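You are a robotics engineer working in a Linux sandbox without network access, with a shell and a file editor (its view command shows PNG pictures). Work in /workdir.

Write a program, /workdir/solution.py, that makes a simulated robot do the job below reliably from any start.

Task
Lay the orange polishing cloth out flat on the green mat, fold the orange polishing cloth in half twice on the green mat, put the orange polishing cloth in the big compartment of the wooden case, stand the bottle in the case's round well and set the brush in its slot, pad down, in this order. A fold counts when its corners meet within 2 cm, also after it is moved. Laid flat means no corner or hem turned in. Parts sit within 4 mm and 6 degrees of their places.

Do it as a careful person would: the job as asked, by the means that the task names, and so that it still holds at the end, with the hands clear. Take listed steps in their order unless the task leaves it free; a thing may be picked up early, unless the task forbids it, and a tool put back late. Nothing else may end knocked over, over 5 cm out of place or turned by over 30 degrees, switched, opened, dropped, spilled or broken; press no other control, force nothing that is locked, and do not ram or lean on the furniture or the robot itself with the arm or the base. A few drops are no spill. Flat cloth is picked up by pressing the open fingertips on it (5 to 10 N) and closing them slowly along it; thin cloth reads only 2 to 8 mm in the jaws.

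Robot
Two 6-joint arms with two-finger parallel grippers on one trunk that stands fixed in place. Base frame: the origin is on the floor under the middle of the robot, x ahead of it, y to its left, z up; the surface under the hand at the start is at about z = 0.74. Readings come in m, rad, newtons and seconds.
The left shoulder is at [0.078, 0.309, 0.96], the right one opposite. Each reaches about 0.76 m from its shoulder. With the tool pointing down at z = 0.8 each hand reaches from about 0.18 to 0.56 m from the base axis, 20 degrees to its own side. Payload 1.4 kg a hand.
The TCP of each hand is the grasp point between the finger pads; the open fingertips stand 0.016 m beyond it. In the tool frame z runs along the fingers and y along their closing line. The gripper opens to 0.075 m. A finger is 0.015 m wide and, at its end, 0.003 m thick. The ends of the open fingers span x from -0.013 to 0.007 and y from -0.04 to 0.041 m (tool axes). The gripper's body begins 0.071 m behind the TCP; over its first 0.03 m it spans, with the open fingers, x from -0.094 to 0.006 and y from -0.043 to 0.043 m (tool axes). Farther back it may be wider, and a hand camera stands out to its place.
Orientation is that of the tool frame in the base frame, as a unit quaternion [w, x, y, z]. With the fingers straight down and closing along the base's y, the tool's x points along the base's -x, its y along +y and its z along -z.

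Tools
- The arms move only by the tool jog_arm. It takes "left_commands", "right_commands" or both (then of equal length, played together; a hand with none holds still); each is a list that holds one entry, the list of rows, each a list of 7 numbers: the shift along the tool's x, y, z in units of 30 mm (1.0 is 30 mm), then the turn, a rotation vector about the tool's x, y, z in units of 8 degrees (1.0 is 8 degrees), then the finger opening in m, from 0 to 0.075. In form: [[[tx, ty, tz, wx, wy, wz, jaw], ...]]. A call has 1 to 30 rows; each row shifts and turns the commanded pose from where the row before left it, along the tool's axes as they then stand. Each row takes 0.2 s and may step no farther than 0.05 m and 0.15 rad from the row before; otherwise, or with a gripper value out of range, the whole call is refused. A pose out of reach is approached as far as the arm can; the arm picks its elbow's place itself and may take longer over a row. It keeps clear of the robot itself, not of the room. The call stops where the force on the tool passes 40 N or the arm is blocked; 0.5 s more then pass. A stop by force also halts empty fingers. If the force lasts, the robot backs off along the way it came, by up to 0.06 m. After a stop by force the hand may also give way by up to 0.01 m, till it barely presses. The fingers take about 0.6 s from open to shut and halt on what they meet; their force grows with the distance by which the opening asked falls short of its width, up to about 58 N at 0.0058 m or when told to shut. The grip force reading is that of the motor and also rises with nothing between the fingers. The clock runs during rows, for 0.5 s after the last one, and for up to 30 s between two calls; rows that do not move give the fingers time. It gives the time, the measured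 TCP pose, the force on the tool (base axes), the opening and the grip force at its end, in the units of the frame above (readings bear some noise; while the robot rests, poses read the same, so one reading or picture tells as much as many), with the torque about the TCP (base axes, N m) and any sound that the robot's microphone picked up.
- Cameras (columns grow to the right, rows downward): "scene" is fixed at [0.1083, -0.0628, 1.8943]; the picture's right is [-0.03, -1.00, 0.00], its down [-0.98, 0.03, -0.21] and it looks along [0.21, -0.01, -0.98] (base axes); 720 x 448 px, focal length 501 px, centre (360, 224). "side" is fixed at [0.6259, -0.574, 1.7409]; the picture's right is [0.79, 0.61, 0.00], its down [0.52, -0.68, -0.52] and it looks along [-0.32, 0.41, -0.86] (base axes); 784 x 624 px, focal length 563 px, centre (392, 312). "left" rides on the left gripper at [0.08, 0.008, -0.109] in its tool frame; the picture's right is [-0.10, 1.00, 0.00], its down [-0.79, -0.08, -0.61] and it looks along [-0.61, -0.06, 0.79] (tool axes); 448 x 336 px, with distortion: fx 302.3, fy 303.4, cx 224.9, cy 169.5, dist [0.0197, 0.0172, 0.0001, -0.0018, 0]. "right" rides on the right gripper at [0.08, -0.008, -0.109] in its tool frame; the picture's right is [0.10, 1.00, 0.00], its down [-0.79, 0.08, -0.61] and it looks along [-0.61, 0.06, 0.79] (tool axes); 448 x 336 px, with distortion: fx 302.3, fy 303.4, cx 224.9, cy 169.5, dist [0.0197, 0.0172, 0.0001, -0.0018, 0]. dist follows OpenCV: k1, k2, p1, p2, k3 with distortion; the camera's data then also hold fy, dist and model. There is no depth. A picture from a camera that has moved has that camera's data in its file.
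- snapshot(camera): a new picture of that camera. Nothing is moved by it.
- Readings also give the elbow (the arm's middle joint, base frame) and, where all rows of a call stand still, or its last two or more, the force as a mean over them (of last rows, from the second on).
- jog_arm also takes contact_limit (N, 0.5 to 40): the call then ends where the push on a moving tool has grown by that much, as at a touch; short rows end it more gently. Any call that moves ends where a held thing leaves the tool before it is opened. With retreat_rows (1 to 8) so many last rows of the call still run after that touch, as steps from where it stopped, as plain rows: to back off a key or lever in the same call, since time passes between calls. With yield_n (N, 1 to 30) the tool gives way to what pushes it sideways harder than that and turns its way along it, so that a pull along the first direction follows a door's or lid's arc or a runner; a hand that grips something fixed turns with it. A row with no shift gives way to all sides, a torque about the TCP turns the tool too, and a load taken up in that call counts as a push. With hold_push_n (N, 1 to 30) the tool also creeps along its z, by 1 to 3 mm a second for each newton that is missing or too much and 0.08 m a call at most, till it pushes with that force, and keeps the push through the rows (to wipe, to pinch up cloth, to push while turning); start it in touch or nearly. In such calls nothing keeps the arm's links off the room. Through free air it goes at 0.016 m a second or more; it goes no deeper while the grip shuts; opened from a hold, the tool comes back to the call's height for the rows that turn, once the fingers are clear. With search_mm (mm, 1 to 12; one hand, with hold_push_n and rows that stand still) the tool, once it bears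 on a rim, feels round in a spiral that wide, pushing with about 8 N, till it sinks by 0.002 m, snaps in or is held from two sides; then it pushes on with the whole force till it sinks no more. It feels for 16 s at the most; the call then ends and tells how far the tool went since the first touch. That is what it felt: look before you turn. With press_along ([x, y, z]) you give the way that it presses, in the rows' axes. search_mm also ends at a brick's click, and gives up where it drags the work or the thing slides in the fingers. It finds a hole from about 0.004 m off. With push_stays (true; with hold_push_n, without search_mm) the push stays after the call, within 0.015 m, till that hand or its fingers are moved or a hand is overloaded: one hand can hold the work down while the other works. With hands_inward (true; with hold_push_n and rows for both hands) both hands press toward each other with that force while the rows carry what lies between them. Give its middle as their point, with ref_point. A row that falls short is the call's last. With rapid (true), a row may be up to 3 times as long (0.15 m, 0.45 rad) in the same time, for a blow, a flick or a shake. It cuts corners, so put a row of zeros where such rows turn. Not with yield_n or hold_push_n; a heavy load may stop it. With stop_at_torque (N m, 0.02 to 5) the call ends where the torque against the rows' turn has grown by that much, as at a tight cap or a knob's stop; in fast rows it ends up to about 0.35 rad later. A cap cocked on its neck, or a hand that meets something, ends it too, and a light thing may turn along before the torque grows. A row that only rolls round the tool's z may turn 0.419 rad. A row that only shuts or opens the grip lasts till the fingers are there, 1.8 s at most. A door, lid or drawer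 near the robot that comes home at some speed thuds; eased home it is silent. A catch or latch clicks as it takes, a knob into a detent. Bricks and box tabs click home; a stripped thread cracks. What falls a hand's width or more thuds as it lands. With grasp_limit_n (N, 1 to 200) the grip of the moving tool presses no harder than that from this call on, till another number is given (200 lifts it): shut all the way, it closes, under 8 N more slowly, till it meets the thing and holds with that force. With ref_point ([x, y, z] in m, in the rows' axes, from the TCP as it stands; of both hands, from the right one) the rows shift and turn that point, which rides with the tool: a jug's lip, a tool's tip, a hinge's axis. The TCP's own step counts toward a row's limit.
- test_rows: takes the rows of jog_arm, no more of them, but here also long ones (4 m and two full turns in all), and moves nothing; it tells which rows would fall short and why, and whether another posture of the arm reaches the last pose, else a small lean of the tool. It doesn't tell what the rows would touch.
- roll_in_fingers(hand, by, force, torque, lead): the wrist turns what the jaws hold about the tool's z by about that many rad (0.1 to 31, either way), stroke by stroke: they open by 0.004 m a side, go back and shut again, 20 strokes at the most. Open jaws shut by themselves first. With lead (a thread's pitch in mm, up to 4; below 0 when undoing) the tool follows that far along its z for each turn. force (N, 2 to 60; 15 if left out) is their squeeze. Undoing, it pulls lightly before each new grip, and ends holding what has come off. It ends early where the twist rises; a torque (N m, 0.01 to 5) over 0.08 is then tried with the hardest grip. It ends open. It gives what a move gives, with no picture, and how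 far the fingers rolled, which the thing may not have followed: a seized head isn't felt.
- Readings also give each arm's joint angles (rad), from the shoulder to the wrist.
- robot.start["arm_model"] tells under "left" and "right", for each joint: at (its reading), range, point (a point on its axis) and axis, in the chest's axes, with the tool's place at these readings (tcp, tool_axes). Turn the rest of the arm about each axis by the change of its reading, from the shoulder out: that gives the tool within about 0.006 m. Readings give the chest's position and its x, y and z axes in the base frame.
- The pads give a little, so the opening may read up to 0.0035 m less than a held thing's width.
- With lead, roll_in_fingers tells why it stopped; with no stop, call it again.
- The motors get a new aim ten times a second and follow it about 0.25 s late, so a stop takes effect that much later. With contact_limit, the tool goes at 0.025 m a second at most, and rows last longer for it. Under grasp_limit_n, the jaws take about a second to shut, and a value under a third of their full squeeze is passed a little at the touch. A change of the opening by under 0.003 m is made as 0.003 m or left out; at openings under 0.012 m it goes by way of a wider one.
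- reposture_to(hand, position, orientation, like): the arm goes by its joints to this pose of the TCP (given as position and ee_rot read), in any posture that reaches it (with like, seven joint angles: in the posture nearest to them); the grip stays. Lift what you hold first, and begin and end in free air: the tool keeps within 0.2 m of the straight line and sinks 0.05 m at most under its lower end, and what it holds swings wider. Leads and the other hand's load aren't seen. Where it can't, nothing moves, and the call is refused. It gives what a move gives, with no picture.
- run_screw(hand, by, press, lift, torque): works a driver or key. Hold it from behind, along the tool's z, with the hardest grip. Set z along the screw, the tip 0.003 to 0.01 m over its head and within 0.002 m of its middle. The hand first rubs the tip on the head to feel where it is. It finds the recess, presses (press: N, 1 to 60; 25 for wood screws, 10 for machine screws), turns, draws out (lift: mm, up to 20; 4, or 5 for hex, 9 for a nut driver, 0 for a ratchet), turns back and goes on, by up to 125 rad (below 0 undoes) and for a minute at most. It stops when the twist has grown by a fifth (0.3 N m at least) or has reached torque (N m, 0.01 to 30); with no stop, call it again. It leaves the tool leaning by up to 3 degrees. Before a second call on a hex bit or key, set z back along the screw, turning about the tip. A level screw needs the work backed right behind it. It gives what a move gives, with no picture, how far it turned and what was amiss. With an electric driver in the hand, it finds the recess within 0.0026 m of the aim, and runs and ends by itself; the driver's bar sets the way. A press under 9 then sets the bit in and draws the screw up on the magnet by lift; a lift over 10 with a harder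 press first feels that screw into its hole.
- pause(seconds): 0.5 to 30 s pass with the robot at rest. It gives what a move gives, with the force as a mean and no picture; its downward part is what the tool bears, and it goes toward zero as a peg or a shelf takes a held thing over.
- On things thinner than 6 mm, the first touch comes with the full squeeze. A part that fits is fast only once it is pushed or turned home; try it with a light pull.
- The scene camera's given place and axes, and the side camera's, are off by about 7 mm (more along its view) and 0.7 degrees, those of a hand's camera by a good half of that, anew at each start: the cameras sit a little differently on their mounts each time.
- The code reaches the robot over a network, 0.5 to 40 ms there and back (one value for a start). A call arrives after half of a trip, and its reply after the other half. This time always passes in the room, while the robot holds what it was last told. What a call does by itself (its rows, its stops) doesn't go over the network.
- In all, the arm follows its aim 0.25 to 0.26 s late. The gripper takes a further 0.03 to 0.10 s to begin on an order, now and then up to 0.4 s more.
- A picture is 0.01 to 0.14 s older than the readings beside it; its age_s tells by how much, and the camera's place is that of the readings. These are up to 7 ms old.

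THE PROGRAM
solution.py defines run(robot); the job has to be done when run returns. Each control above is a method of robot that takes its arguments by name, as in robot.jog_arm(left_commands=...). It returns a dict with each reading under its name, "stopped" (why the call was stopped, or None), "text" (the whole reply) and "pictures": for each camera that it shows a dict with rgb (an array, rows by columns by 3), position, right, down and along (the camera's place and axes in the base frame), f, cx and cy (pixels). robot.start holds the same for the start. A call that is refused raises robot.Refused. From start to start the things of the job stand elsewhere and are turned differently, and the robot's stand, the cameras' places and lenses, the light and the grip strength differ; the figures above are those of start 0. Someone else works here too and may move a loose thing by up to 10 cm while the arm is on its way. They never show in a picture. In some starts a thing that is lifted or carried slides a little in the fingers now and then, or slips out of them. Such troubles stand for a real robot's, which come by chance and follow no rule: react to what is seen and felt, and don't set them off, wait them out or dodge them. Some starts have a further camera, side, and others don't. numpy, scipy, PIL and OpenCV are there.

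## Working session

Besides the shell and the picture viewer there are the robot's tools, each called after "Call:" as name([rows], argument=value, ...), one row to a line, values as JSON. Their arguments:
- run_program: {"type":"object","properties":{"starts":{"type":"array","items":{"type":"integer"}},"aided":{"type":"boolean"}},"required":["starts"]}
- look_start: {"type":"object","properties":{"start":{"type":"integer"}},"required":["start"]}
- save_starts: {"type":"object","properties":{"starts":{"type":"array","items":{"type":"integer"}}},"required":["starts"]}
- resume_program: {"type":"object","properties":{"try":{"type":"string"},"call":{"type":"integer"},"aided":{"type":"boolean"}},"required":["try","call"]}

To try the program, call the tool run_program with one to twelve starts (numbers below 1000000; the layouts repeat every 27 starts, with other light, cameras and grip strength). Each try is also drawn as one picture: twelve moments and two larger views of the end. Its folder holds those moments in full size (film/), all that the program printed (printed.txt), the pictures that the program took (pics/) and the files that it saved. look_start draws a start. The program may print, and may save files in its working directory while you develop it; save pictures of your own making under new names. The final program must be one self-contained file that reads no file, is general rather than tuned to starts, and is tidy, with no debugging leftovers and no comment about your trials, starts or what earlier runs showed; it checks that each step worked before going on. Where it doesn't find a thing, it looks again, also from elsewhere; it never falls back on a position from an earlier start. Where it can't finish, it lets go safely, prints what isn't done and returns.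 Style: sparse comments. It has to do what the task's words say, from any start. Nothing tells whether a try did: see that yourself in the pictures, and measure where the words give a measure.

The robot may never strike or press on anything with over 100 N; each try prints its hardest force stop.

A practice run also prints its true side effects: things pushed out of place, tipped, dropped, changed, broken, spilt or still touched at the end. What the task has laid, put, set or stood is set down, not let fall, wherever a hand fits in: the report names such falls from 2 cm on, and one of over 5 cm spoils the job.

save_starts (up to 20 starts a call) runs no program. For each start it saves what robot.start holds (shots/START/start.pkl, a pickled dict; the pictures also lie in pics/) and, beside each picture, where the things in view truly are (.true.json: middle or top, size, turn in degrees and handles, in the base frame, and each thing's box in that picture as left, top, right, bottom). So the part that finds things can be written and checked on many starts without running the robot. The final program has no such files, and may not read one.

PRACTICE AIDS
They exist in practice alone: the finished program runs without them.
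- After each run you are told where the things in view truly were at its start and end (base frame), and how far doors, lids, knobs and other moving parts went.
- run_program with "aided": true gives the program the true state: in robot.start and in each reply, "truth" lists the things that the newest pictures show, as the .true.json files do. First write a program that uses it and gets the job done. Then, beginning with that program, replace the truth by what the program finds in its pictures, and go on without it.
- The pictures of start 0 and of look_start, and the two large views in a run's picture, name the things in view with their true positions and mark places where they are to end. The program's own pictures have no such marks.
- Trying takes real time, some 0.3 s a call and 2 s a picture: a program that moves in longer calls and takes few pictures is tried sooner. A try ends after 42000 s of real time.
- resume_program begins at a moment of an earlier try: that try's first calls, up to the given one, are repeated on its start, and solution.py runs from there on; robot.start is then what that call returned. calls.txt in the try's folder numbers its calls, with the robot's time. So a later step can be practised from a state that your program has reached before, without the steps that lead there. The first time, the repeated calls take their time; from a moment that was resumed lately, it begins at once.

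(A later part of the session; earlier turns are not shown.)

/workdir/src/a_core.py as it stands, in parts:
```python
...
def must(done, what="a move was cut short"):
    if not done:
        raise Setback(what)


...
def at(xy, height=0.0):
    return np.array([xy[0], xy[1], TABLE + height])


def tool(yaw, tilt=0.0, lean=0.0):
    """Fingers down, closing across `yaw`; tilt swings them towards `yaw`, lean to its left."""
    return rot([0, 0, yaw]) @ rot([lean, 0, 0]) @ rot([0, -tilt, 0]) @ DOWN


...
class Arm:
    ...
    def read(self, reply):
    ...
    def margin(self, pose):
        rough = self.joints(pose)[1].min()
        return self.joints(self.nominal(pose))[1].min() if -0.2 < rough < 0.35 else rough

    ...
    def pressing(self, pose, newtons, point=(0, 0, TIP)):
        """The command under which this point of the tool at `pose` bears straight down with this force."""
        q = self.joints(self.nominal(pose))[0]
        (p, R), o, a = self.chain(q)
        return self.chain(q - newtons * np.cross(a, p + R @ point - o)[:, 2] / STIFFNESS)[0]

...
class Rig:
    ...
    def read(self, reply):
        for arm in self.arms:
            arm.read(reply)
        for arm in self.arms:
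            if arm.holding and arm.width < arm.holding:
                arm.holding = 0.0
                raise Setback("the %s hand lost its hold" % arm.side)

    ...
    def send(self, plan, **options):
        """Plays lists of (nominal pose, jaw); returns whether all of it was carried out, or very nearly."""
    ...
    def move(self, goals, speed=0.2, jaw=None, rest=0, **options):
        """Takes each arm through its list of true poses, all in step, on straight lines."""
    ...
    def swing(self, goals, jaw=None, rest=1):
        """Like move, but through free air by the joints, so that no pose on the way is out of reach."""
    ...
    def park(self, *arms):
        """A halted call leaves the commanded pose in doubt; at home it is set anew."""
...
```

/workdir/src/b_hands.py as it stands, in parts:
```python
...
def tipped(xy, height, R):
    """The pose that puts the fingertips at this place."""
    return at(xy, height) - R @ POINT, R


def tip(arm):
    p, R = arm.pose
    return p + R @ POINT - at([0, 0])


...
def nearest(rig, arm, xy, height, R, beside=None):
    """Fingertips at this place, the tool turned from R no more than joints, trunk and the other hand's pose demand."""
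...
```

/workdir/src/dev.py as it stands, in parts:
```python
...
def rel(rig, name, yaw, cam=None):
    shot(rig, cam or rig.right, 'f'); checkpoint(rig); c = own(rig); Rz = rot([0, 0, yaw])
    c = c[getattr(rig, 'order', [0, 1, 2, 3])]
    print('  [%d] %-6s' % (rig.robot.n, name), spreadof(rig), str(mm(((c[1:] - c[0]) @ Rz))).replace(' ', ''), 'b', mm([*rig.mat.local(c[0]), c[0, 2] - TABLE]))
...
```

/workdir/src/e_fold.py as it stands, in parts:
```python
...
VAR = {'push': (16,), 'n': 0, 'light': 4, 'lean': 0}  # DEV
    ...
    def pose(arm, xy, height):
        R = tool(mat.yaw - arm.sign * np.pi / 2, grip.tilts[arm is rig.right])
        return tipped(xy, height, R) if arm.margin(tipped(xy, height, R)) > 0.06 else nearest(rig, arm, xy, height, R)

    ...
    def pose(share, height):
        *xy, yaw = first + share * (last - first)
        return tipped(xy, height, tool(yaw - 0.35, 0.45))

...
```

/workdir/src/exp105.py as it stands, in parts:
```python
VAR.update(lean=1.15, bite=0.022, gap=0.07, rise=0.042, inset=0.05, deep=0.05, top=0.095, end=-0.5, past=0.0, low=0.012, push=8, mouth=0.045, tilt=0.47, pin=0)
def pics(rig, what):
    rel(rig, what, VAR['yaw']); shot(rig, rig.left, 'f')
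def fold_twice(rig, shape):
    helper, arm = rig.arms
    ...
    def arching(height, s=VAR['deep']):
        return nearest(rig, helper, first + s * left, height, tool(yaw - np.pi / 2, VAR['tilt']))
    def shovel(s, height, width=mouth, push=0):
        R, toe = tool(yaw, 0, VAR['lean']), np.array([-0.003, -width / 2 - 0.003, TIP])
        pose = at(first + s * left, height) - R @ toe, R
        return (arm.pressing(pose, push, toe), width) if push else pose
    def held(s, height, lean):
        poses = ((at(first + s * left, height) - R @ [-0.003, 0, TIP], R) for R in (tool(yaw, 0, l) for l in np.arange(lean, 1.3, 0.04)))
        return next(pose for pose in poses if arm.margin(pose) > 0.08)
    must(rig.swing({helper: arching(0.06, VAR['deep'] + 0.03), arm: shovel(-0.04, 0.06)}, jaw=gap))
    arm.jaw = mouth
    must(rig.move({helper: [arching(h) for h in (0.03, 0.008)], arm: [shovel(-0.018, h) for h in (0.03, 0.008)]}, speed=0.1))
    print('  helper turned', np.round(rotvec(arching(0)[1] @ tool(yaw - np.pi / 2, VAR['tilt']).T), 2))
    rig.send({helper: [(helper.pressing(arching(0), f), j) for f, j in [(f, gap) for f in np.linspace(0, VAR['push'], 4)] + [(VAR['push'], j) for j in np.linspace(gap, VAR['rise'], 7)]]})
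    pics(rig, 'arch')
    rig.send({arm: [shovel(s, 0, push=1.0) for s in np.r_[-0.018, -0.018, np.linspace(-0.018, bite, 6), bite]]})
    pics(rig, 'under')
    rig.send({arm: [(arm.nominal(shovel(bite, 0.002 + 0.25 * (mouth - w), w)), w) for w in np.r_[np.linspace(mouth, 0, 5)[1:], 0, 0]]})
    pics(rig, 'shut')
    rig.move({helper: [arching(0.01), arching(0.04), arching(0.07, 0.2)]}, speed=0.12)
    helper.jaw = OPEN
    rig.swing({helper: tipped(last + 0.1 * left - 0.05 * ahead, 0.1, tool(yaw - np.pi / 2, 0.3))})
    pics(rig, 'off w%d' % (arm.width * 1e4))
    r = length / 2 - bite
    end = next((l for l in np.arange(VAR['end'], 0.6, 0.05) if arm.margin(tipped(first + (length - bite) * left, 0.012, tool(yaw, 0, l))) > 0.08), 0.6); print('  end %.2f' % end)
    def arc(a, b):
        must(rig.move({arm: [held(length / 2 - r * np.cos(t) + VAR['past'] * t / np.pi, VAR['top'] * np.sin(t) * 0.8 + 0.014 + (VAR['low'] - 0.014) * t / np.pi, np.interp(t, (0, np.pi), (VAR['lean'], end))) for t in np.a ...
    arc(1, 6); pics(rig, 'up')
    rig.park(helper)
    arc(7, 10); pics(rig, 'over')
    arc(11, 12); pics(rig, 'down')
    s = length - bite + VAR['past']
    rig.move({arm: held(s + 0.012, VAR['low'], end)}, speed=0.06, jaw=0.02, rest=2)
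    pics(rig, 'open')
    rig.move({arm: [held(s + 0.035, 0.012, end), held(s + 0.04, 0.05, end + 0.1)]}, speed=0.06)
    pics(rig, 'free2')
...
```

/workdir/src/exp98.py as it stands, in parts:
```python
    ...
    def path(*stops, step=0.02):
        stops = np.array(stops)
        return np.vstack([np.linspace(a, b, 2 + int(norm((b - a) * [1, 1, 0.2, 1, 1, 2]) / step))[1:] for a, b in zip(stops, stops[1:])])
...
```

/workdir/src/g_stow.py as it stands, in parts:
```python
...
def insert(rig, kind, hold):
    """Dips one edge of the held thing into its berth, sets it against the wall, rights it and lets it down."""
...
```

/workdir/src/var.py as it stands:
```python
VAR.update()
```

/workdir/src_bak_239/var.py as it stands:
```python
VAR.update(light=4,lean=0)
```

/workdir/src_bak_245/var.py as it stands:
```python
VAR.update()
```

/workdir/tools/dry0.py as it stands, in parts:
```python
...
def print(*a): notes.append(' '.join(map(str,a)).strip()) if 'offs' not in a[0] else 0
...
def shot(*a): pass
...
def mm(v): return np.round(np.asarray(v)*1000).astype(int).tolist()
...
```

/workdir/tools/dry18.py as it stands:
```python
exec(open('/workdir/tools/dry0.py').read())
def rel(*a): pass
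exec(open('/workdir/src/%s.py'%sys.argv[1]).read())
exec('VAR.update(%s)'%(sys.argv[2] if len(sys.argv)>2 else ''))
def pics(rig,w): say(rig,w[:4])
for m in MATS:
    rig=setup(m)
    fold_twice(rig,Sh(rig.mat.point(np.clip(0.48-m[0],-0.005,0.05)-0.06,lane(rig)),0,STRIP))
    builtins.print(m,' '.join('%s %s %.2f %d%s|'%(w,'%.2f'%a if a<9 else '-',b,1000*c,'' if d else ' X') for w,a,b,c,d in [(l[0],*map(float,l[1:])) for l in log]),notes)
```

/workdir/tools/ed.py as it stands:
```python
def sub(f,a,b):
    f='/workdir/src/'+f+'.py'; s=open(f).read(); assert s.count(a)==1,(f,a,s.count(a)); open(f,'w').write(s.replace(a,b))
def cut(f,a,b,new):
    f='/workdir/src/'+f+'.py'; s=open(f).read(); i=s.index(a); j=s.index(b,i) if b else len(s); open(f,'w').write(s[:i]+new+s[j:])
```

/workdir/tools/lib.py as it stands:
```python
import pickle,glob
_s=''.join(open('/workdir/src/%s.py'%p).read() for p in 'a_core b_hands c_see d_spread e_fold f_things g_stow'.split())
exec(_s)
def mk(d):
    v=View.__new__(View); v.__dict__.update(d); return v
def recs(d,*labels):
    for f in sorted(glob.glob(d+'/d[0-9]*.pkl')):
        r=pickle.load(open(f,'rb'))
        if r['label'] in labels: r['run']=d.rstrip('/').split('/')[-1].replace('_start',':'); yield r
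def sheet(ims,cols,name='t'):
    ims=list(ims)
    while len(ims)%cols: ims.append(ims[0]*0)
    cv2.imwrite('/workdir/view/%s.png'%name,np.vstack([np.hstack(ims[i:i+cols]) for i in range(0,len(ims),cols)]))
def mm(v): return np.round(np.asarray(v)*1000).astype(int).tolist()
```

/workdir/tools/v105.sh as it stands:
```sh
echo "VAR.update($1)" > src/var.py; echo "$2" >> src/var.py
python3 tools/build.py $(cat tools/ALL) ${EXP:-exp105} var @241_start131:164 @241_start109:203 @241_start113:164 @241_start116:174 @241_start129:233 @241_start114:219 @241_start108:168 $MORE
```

View /workdir/view/t.png

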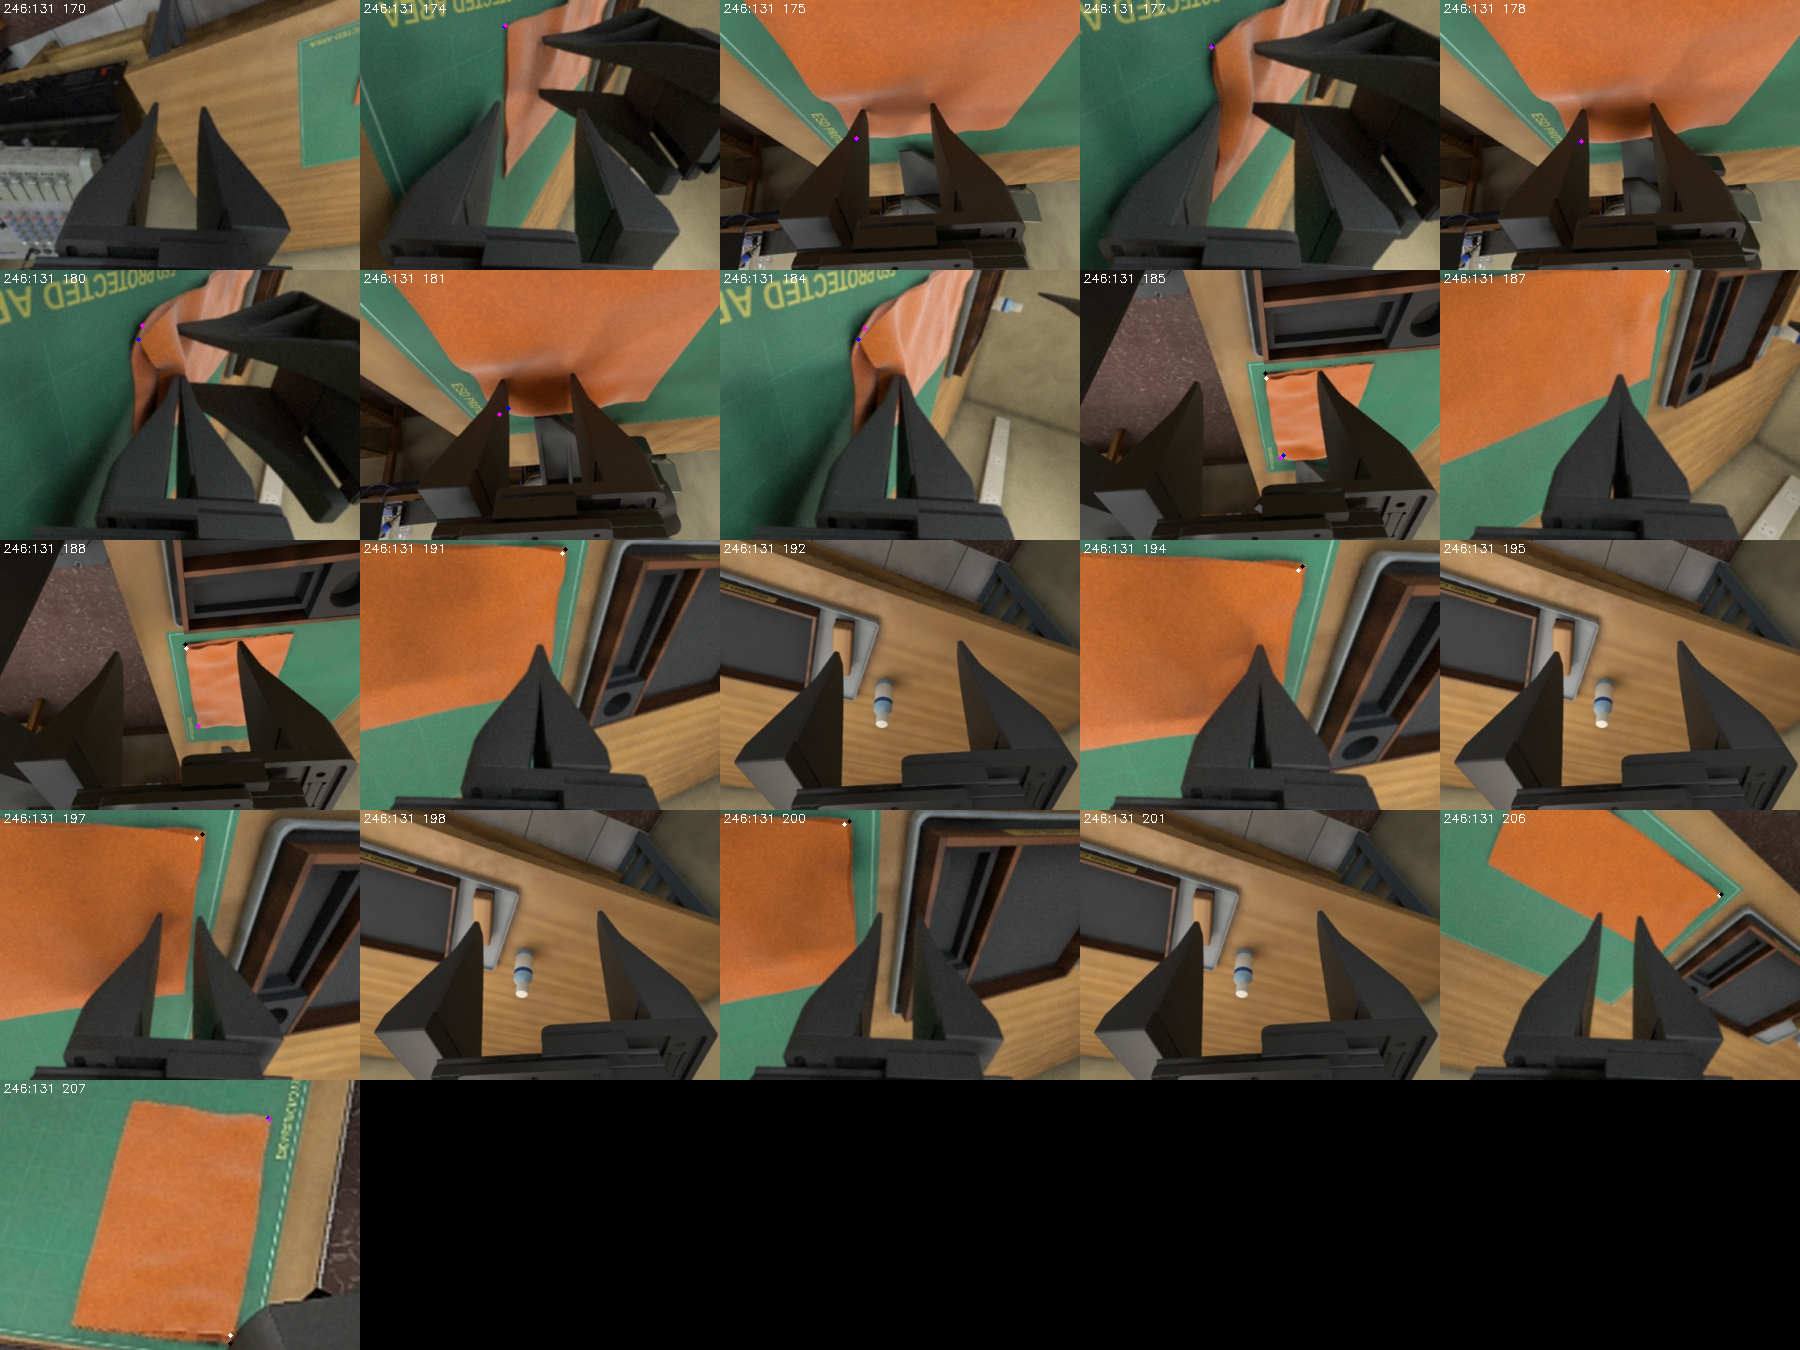

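```bash
cd /workdir; python3 - <<'E'
exec(open('tools/ed.py').read())
sub('exp105',"""    rel(rig, what, VAR['yaw']); shot(rig, rig.left, 'f')""","""    rel(rig, what, VAR['yaw'])
    if what[:2] in ('ar', 'un', 'up', 'ov', 'do', 'fr'): shot(rig, rig.left, 'f')""")
sub('exp105',"""    rig.swing({helper: tipped(last + 0.1 * left - 0.05 * ahead, 0.1, tool(yaw - np.pi / 2, 0.3))})
""","""    rig.swing({helper: tipped(last + 0.14 * left - 0.02 * ahead, 0.09, tool(yaw - np.pi / 2, 0.2))})
""")
sub('exp105',"""    rig.park(helper)
""","""    must(arm.width > 0.0007, 'empty')
""")
E
sh tools/v105.sh "deep=0.014,gap=0.075,push=10,inset=0.052,mouth=0.04"
```

```text
TWICE fold_twice
```

Call:
resume_program(try="241_start131", call=164, aided=true)

```text
start 131: the program ran to its end; ended at 276 s after 22 calls; force stops 0; side effects: none; picture: runs/247_start131/film.png
truly, at the start (base frame, m): orange polishing cloth middle [0.549, -0.384, 0.758], its own corners [[0.539, -0.275, 0.741], [0.559, -0.36, 0.741], [0.628, -0.461, 0.741], [0.475, -0.386, 0.741]], 28% lying open; green mat top [0.525, -0.105, 0.74], turned -90.0 degrees; big compartment of the wooden case top [0.485, 0.248, 0.75], turned -90.0 degrees; cleaner bottle middle [0.525, 0.476, 0.789], turned 106.0 degrees; record brush middle [0.449, 0.382, 0.76], turned -81.0 degrees; cleaning job tray middle [0.485, 0.26, 0.747], turned -90.0 degrees; wooden case middle [0.485, 0.218, 0.758], turned -90.0 degrees
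truly, at the end (base frame, m): orange polishing cloth middle [0.458, -0.07, 0.742], its own corners [[0.404, -0.197, 0.742], [0.398, 0.053, 0.749], [0.396, 0.056, 0.744], [0.403, -0.194, 0.741]], 51% lying open; green mat top [0.525, -0.105, 0.74], turned -90.0 degrees; big compartment of the wooden case top [0.485, 0.248, 0.75], turned -90.0 degrees; cleaner bottle middle [0.525, 0.476, 0.789], turned 106.0 degrees; record brush middle [0.449, 0.382, 0.76], turned -81.0 degrees; wooden case middle [0.485, 0.218, 0.758], turned -90.0 degrees; cleaning job tray middle [0.485, 0.26, 0.747], turned -90.0 degrees
truly, parts that move: channel one fader slides from 0 (shut) to 70 (open) mm: 0 at the start, 0 to 0 on the way, 0 at the end
```

```bash
cd /workdir; cat runs/247_start131/log.txt; G=1 python3 tools/fp.py f 6 300 247_start131
```

```text
  [170] start  252/252 [[2,-3,8],[1,-252,-2],[1,-250,-2]] b [-129, 161, 3]
  helper turned [-0.14 -0.11  0.02]
  [174] arch   254/254 [[2,-3,5],[11,-254,-2],[9,-249,-2]] b [-129, 161, 4]
  [177] under  252/252 [[2,-3,5],[12,-252,-1],[10,-247,-2]] b [-129, 161, 4]
  [180] shut   249/249 [[2,-3,5],[13,-249,-2],[10,-244,-2]] b [-129, 161, 4]
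  [183] off w0 253/253 [[2,-3,5],[8,-253,-2],[7,-250,-3]] b [-129, 161, 4]
  end 0.25
  [185] up     253/253 [[2,-3,5],[8,-253,-2],[7,-250,-3]] b [-129, 161, 4]
EXC <run_path>.Setback: empty [('main', 2405)]
```

View /workdir/view/t.png

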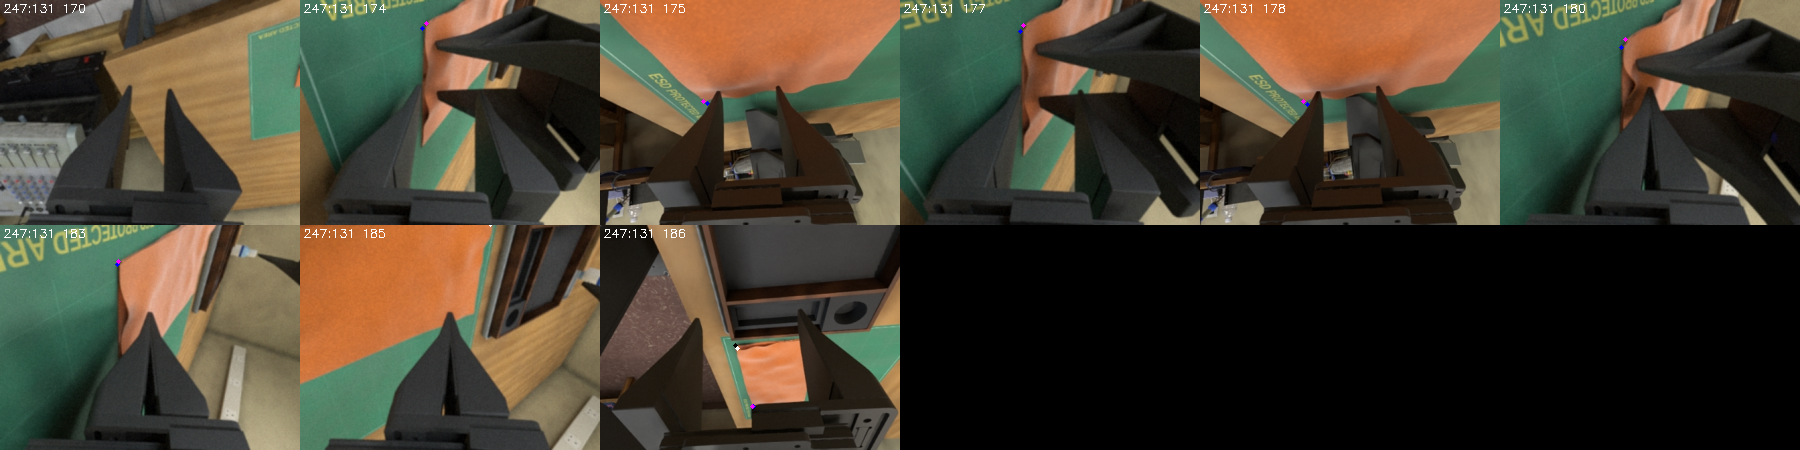

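```bash
cd /workdir; G=1 python3 tools/fp.py f 3 600 247_start131:174:183
```

```text
(no output)
```

View /workdir/view/t.png

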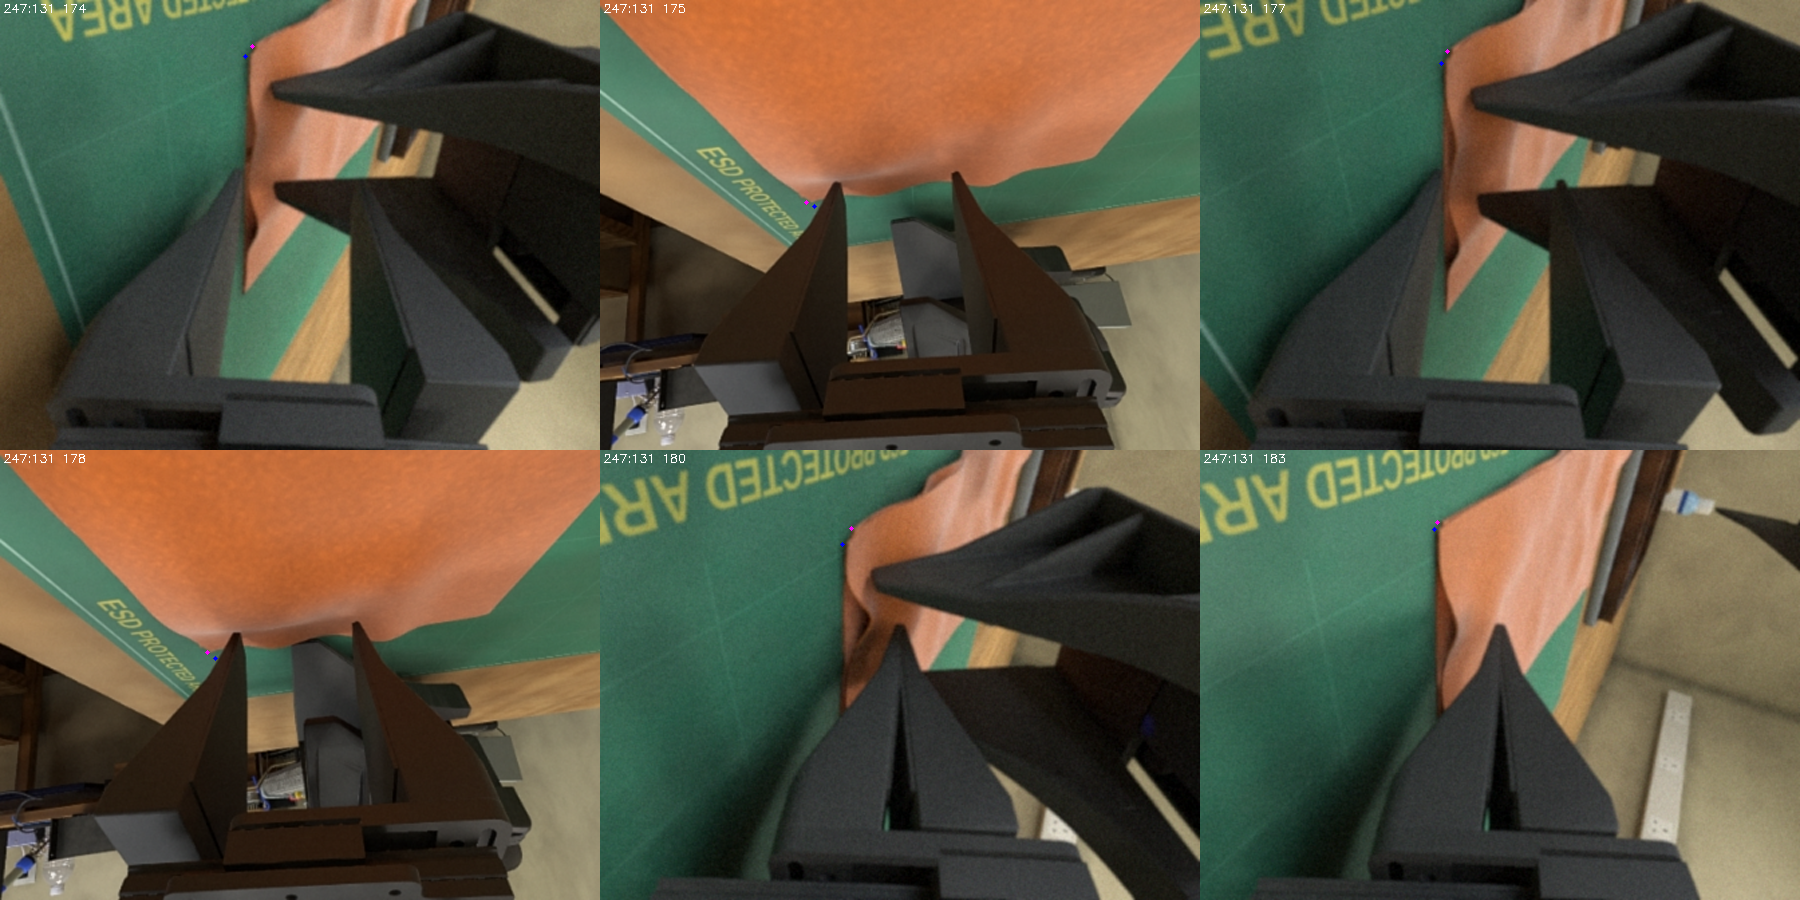

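```bash
cd /workdir; python3 - <<'E'
exec(open('tools/ed.py').read())
sub('exp105',"""        return nearest(rig, helper, first + s * left, height, tool(yaw - np.pi / 2, VAR['tilt']))
""","""        return tipped(first + s * left, height, level)
    options = sorted(product(np.arange(0, 0.5, 0.05), np.arange(VAR['tilt'], 0.9, 0.05)), key=lambda o: 2 * o[0] + o[1])
    level = next(R for R in (tool(yaw - np.pi / 2 + turn, tilt) for turn, tilt in options) if helper.margin(tipped(first + VAR['deep'] * left, 0, R)) > 0.08)
    def pics(rig, what):
        snap(rig, what); print('      ', *[mm([(tip(a)[:2] - first) @ ahead, (tip(a)[:2] - first) @ left, tip(a)[2], a.width]) for a in rig.arms], 'lean %.2f' % np.arcsin(arm.pose[1][:2, 2] @ left))
""")
sub('exp105',"def pics(rig, what):\n    rel(","def snap(rig, what):\n    rel(")
sub('exp105',"""    rig.send({arm: [shovel(s, 0, push=1.0) for s in np.r_[-0.018, -0.018, np.linspace(-0.018, bite, 6), bite]]})
""","""    rig.move({arm: [shovel(s, VAR['fly']) for s in (-0.012, bite)]}, speed=0.05, rest=1)
""")
sub('exp105',"0.002 + 0.25 * (mouth - w)","VAR['fly'] + 0.2 * (mouth - w)")
sub('exp105',"deep=0.05,","deep=0.016, fly=0.004,")
sub('exp105',"gap=0.07, rise=0.042, inset=0.05,","gap=0.075, rise=0.04, inset=0.052,")
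sub('exp105',"push=8, mouth=0.045","push=10, mouth=0.04")
E
sed -i 's/def pics(/def snap(/; s/,notes)$/,[n for n in notes if n[0]!="["])/' tools/dry18.py; python3 tools/dry18.py exp105 | awk -F'|' '{print $1,$2,$10}' | head -3; sh tools/v105.sh ""
```

```text
(0.475, -0.155) arch 0.12 0.12 40 X  unde - 0.37 23  ['helper turned [-0.3 -0.   0. ]', 'end -0.15']
(0.525, -0.155) arch 0.08 0.02 44 X  unde - 0.25 36  ['helper turned [-0.4  -0.01  0.05]', 'end 0.05']
(0.525, -0.005) arch 0.11 0.33 18  unde - 0.38 -14  ['helper turned [0. 0. 0.]', 'end 0.50']
TWICE fold_twice
```

Call:
resume_program(try="241_start131", call=164, aided=true)

```text
start 131: the program ran to its end; ended at 292 s after 40 calls; force stops 0; side effects: none; picture: runs/248_start131/film.png
truly, at the start (base frame, m): orange polishing cloth middle [0.549, -0.384, 0.758], its own corners [[0.539, -0.275, 0.741], [0.559, -0.36, 0.741], [0.628, -0.461, 0.741], [0.475, -0.386, 0.741]], 28% lying open; green mat top [0.525, -0.105, 0.74], turned -90.0 degrees; big compartment of the wooden case top [0.485, 0.248, 0.75], turned -90.0 degrees; cleaner bottle middle [0.525, 0.476, 0.789], turned 106.0 degrees; record brush middle [0.449, 0.382, 0.76], turned -81.0 degrees; cleaning job tray middle [0.485, 0.26, 0.747], turned -90.0 degrees; wooden case middle [0.485, 0.218, 0.758], turned -90.0 degrees
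truly, at the end (base frame, m): orange polishing cloth middle [0.448, -0.028, 0.746], its own corners [[0.408, 0.052, 0.758], [0.399, 0.05, 0.75], [0.397, 0.054, 0.744], [0.361, -0.099, 0.741]], 34% lying open; green mat top [0.525, -0.105, 0.74], turned -90.0 degrees; big compartment of the wooden case top [0.485, 0.248, 0.75], turned -90.0 degrees; cleaner bottle middle [0.525, 0.476, 0.789], turned 106.0 degrees; record brush middle [0.449, 0.382, 0.76], turned -81.0 degrees; cleaning job tray middle [0.485, 0.26, 0.747], turned -90.0 degrees; wooden case middle [0.485, 0.218, 0.758], turned -90.0 degrees; channel one fader middle [0.484, -0.748, 0.789], slid to 0.0 (shut 0.0, open 0.07)
truly, parts that move: channel one fader slides from 0 (shut) to 70 (open) mm: 0 at the start, 0 to 0 on the way, 0 at the end
```

```bash
cd /workdir; cat runs/248_start131/log.txt; G=1 python3 tools/fp.py f 4 448 248_start131:172:300
```

```text
  [170] start  252/252 [[2,-3,8],[1,-252,-2],[1,-250,-2]] b [-129, 161, 3]
  helper turned [-0.25 -0.   -0.  ]
  [174] arch   254/254 [[1,-3,1],[19,-253,-3],[17,-250,-4]] b [-128, 158, 5]
       [0, 18, 0, 38] [-8, -11, 30, 40] lean 1.15
  [177] under  255/255 [[1,-4,3],[22,-254,-1],[18,-252,-1]] b [-128, 159, 4]
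       [1, 19, 0, 38] [-7, 22, 22, 40] lean 1.14
  [180] shut   255/255 [[1,-3,1],[24,-254,0],[22,-253,-4]] b [-128, 158, 5]
       [0, 19, 0, 38] [-5, 21, 16, 1] lean 1.14
  [183] off w14 252/252 [[1,-3,3],[19,-251,3],[16,-250,1]] b [-128, 158, 4]
       [-19, 395, 87, 75] [-6, 21, 16, 1] lean 1.14
  end 0.25
  [185] up     250/250 [[1,-3,4],[18,-147,76],[7,-250,6]] b [-128, 158, 4]
       [-19, 395, 87, 75] [-9, 129, 89, 1] lean 0.71
  [188] over   158/158 [[2,-3,5],[8,-42,55],[-35,-154,-3]] b [-128, 158, 4]
       [-19, 395, 87, 75] [-8, 220, 52, 1] lean 0.41
  [191] down   156/156 [[2,-4,5],[11,-12,23],[-36,-152,-4]] b [-128, 159, 5]
       [-19, 395, 87, 75] [-7, 234, 15, 1] lean 0.26
  [194] open   157/158 [[2,-4,6],[11,-3,16],[-36,-153,-3]] b [-128, 159, 4]
       [-19, 395, 87, 75] [-7, 245, 14, 20] lean 0.25
  [196] free2  158/159 [[2,-4,6],[11,-2,14],[-36,-153,-3]] b [-128, 159, 4]
       [-19, 395, 87, 75] [-9, 272, 45, 20] lean 0.38
[204 292s] done open 0.34 top 31 [[-118,156,18],[-127,154,10],[-129,158,4],[-164,5,1]] w [749, 204]
```

View /workdir/view/t.png

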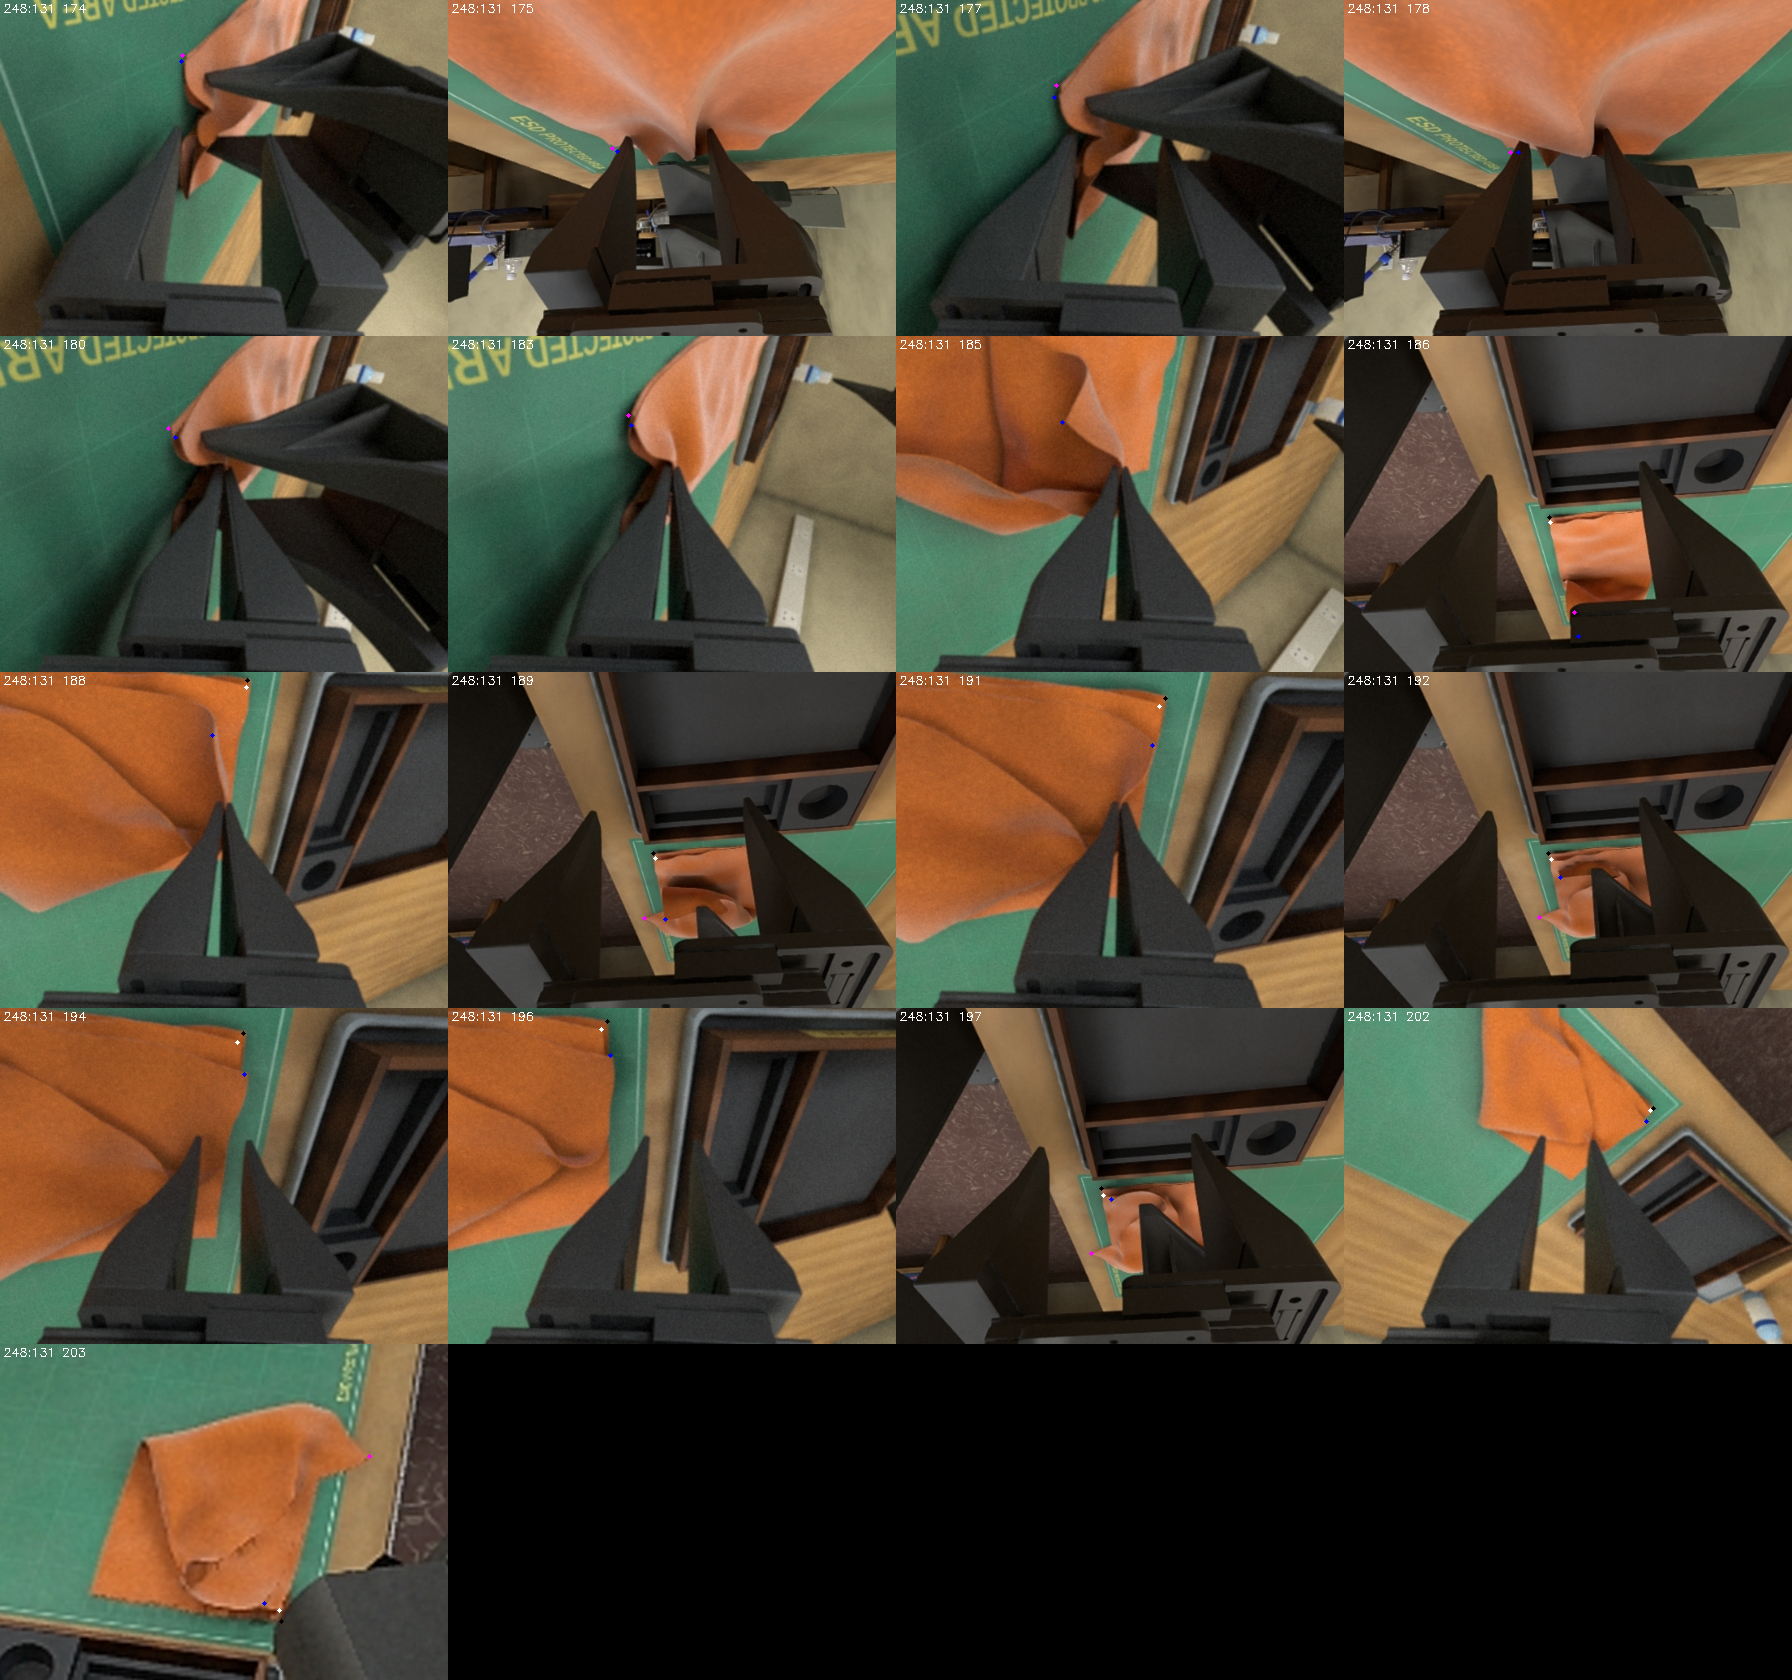

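```bash
cd /workdir; cat > tools/zoomf.py <<'E'
import sys; sys.path.insert(0,'/workdir/tools')
from lib import *
# zoomf.py run n,n,n x0 y0 w h scale
ns=list(map(int,sys.argv[2].split(','))); x0,y0,w,h,k=map(int,sys.argv[3:8]); ims=[]
for r in recs('/workdir/runs/'+sys.argv[1],'f'):
    if r['n'] in ns:
        v=mk(r['views'][0]); im=(255*(v.rgb[y0:y0+h,x0:x0+w]/255.)**0.6).astype(np.uint8)
        ims.append(cv2.resize(im[...,::-1],None,fx=k,fy=k,interpolation=cv2.INTER_CUBIC))
cv2.imwrite('/workdir/view/t.png',np.hstack(ims))
E
python3 tools/zoomf.py 248_start131 174,177,180,183 140 40 120 200 3
```

```text
(no output)
```

View /workdir/view/t.png

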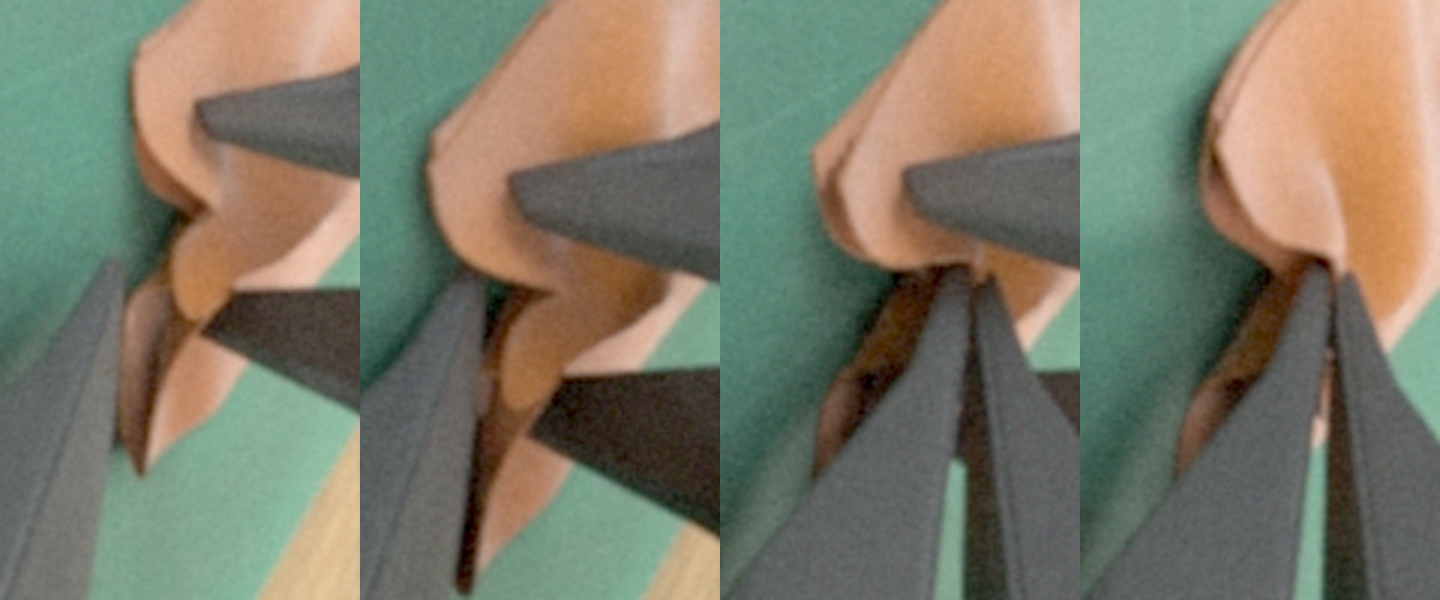

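```bash
cd /workdir; python3 - <<'E'
exec(open('tools/ed.py').read())
sub('exp105',"""    pics(rig, 'under')
""","""    pics(rig, 'under')
    rig.send({helper: [(helper.pressing(arching(0), VAR['push'] * 0.6), j) for j in np.linspace(VAR['rise'], VAR['back'], 6)]})
    pics(rig, 'back')
""")
sub('exp105',"deep=0.016,","back=0.06, dx=0.006, deep=0.028,")
sub('exp105',"rise=0.04,","rise=0.026,")
sub('exp105',"np.linspace(gap, VAR['rise'], 7)","np.linspace(gap, VAR['rise'], 10)")
sub('exp105',"pose = at(first + s * left, height) - R @ toe, R","pose = at(first + s * left + VAR['dx'] * ahead, height) - R @ toe, R")
sub('exp105',"('ar', 'un', 'up', 'ov', 'do', 'fr')","('ar', 'un', 'ba')")
E
sh tools/v105.sh "lean=1.2"
```

```text
TWICE fold_twice
```

Call:
resume_program(try="241_start131", call=164, aided=true)

```text
start 131: the program ran to its end; ended at 304 s after 39 calls; force stops 0; side effects: none; picture: runs/249_start131/film.png
truly, at the start (base frame, m): orange polishing cloth middle [0.549, -0.384, 0.758], its own corners [[0.539, -0.275, 0.741], [0.559, -0.36, 0.741], [0.628, -0.461, 0.741], [0.475, -0.386, 0.741]], 28% lying open; green mat top [0.525, -0.105, 0.74], turned -90.0 degrees; big compartment of the wooden case top [0.485, 0.248, 0.75], turned -90.0 degrees; cleaner bottle middle [0.525, 0.476, 0.789], turned 106.0 degrees; record brush middle [0.449, 0.382, 0.76], turned -81.0 degrees; cleaning job tray middle [0.485, 0.26, 0.747], turned -90.0 degrees; wooden case middle [0.485, 0.218, 0.758], turned -90.0 degrees
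truly, at the end (base frame, m): orange polishing cloth middle [0.451, 0.0, 0.744], its own corners [[0.389, 0.066, 0.741], [0.395, 0.046, 0.742], [0.395, 0.05, 0.741], [0.388, 0.059, 0.741]], 28% lying open; green mat top [0.525, -0.105, 0.74], turned -90.0 degrees; big compartment of the wooden case top [0.485, 0.248, 0.75], turned -90.0 degrees; cleaner bottle middle [0.525, 0.476, 0.789], turned 106.0 degrees; record brush middle [0.449, 0.382, 0.76], turned -81.0 degrees; cleaning job tray middle [0.485, 0.26, 0.747], turned -90.0 degrees; wooden case middle [0.485, 0.218, 0.758], turned -90.0 degrees; channel one fader middle [0.484, -0.748, 0.789], slid to 0.0 (shut 0.0, open 0.07)
truly, parts that move: channel one fader slides from 0 (shut) to 70 (open) mm: 0 at the start, 0 to 0 on the way, 0 at the end
```

```bash
cd /workdir; cat runs/249_start131/log.txt; G=1 python3 tools/fp.py f 4 448 249_start131:172:300
```

```text
  [170] start  252/252 [[2,-3,8],[1,-252,-2],[1,-250,-2]] b [-129, 161, 3]
  helper turned [-0.2 -0.  -0. ]
  [174] arch   243/243 [[1,-4,1],[23,-242,-3],[25,-240,-4]] b [-130, 152, 5]
       [-1, 30, 0, 25] [-3, -11, 29, 40] lean 1.20
  [177] under  242/242 [[1,-4,1],[24,-241,-3],[26,-239,-4]] b [-130, 152, 5]
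       [-1, 30, 0, 25] [-2, 20, 22, 40] lean 1.19
  [180] back   244/244 [[1,-4,4],[14,-244,0],[22,-241,-1]] b [-130, 151, 4]
       [0, 29, 1, 60] [-4, 26, 22, 40] lean 1.19
  [183] shut   243/243 [[1,-4,5],[14,-243,2],[21,-242,0]] b [-130, 151, 4]
       [0, 29, 1, 60] [-2, 23, 16, 2] lean 1.20
  [186] off w22 242/242 [[1,-4,5],[11,-242,4],[19,-241,2]] b [-130, 151, 4]
       [-21, 396, 87, 75] [-2, 23, 16, 2] lean 1.20
  end 0.25
  [188] up     159/175 [[2,-4,8],[1,-144,87],[24,-157,73]] b [-130, 153, 3]
       [-21, 396, 87, 75] [-9, 125, 87, 2] lean 0.73
  [190] over   54/75 [[3,-3,9],[-3,-41,59],[9,-53,53]] b [-130, 153, 3]
       [-21, 396, 87, 75] [-9, 218, 52, 2] lean 0.41
  [192] down   42/55 [[1,-3,1],[0,-8,33],[24,-34,36]] b [-130, 154, 2]
       [-21, 396, 87, 75] [-6, 233, 16, 2] lean 0.26
  [194] open   13/26 [[1,-4,1],[-4,8,24],[-2,0,18]] b [-130, 155, 1]
       [-21, 396, 87, 75] [-8, 244, 14, 20] lean 0.26
  [196] free2  21/21 [[0,-4,1],[-6,16,0],[-7,9,0]] b [-130, 155, 1]
       [-21, 396, 87, 75] [-9, 272, 46, 20] lean 0.38
[203 304s] done open 0.28 top 19 [[-137,170,1],[-131,150,2],[-131,154,1],[-138,163,1]] w [746, 202]
```

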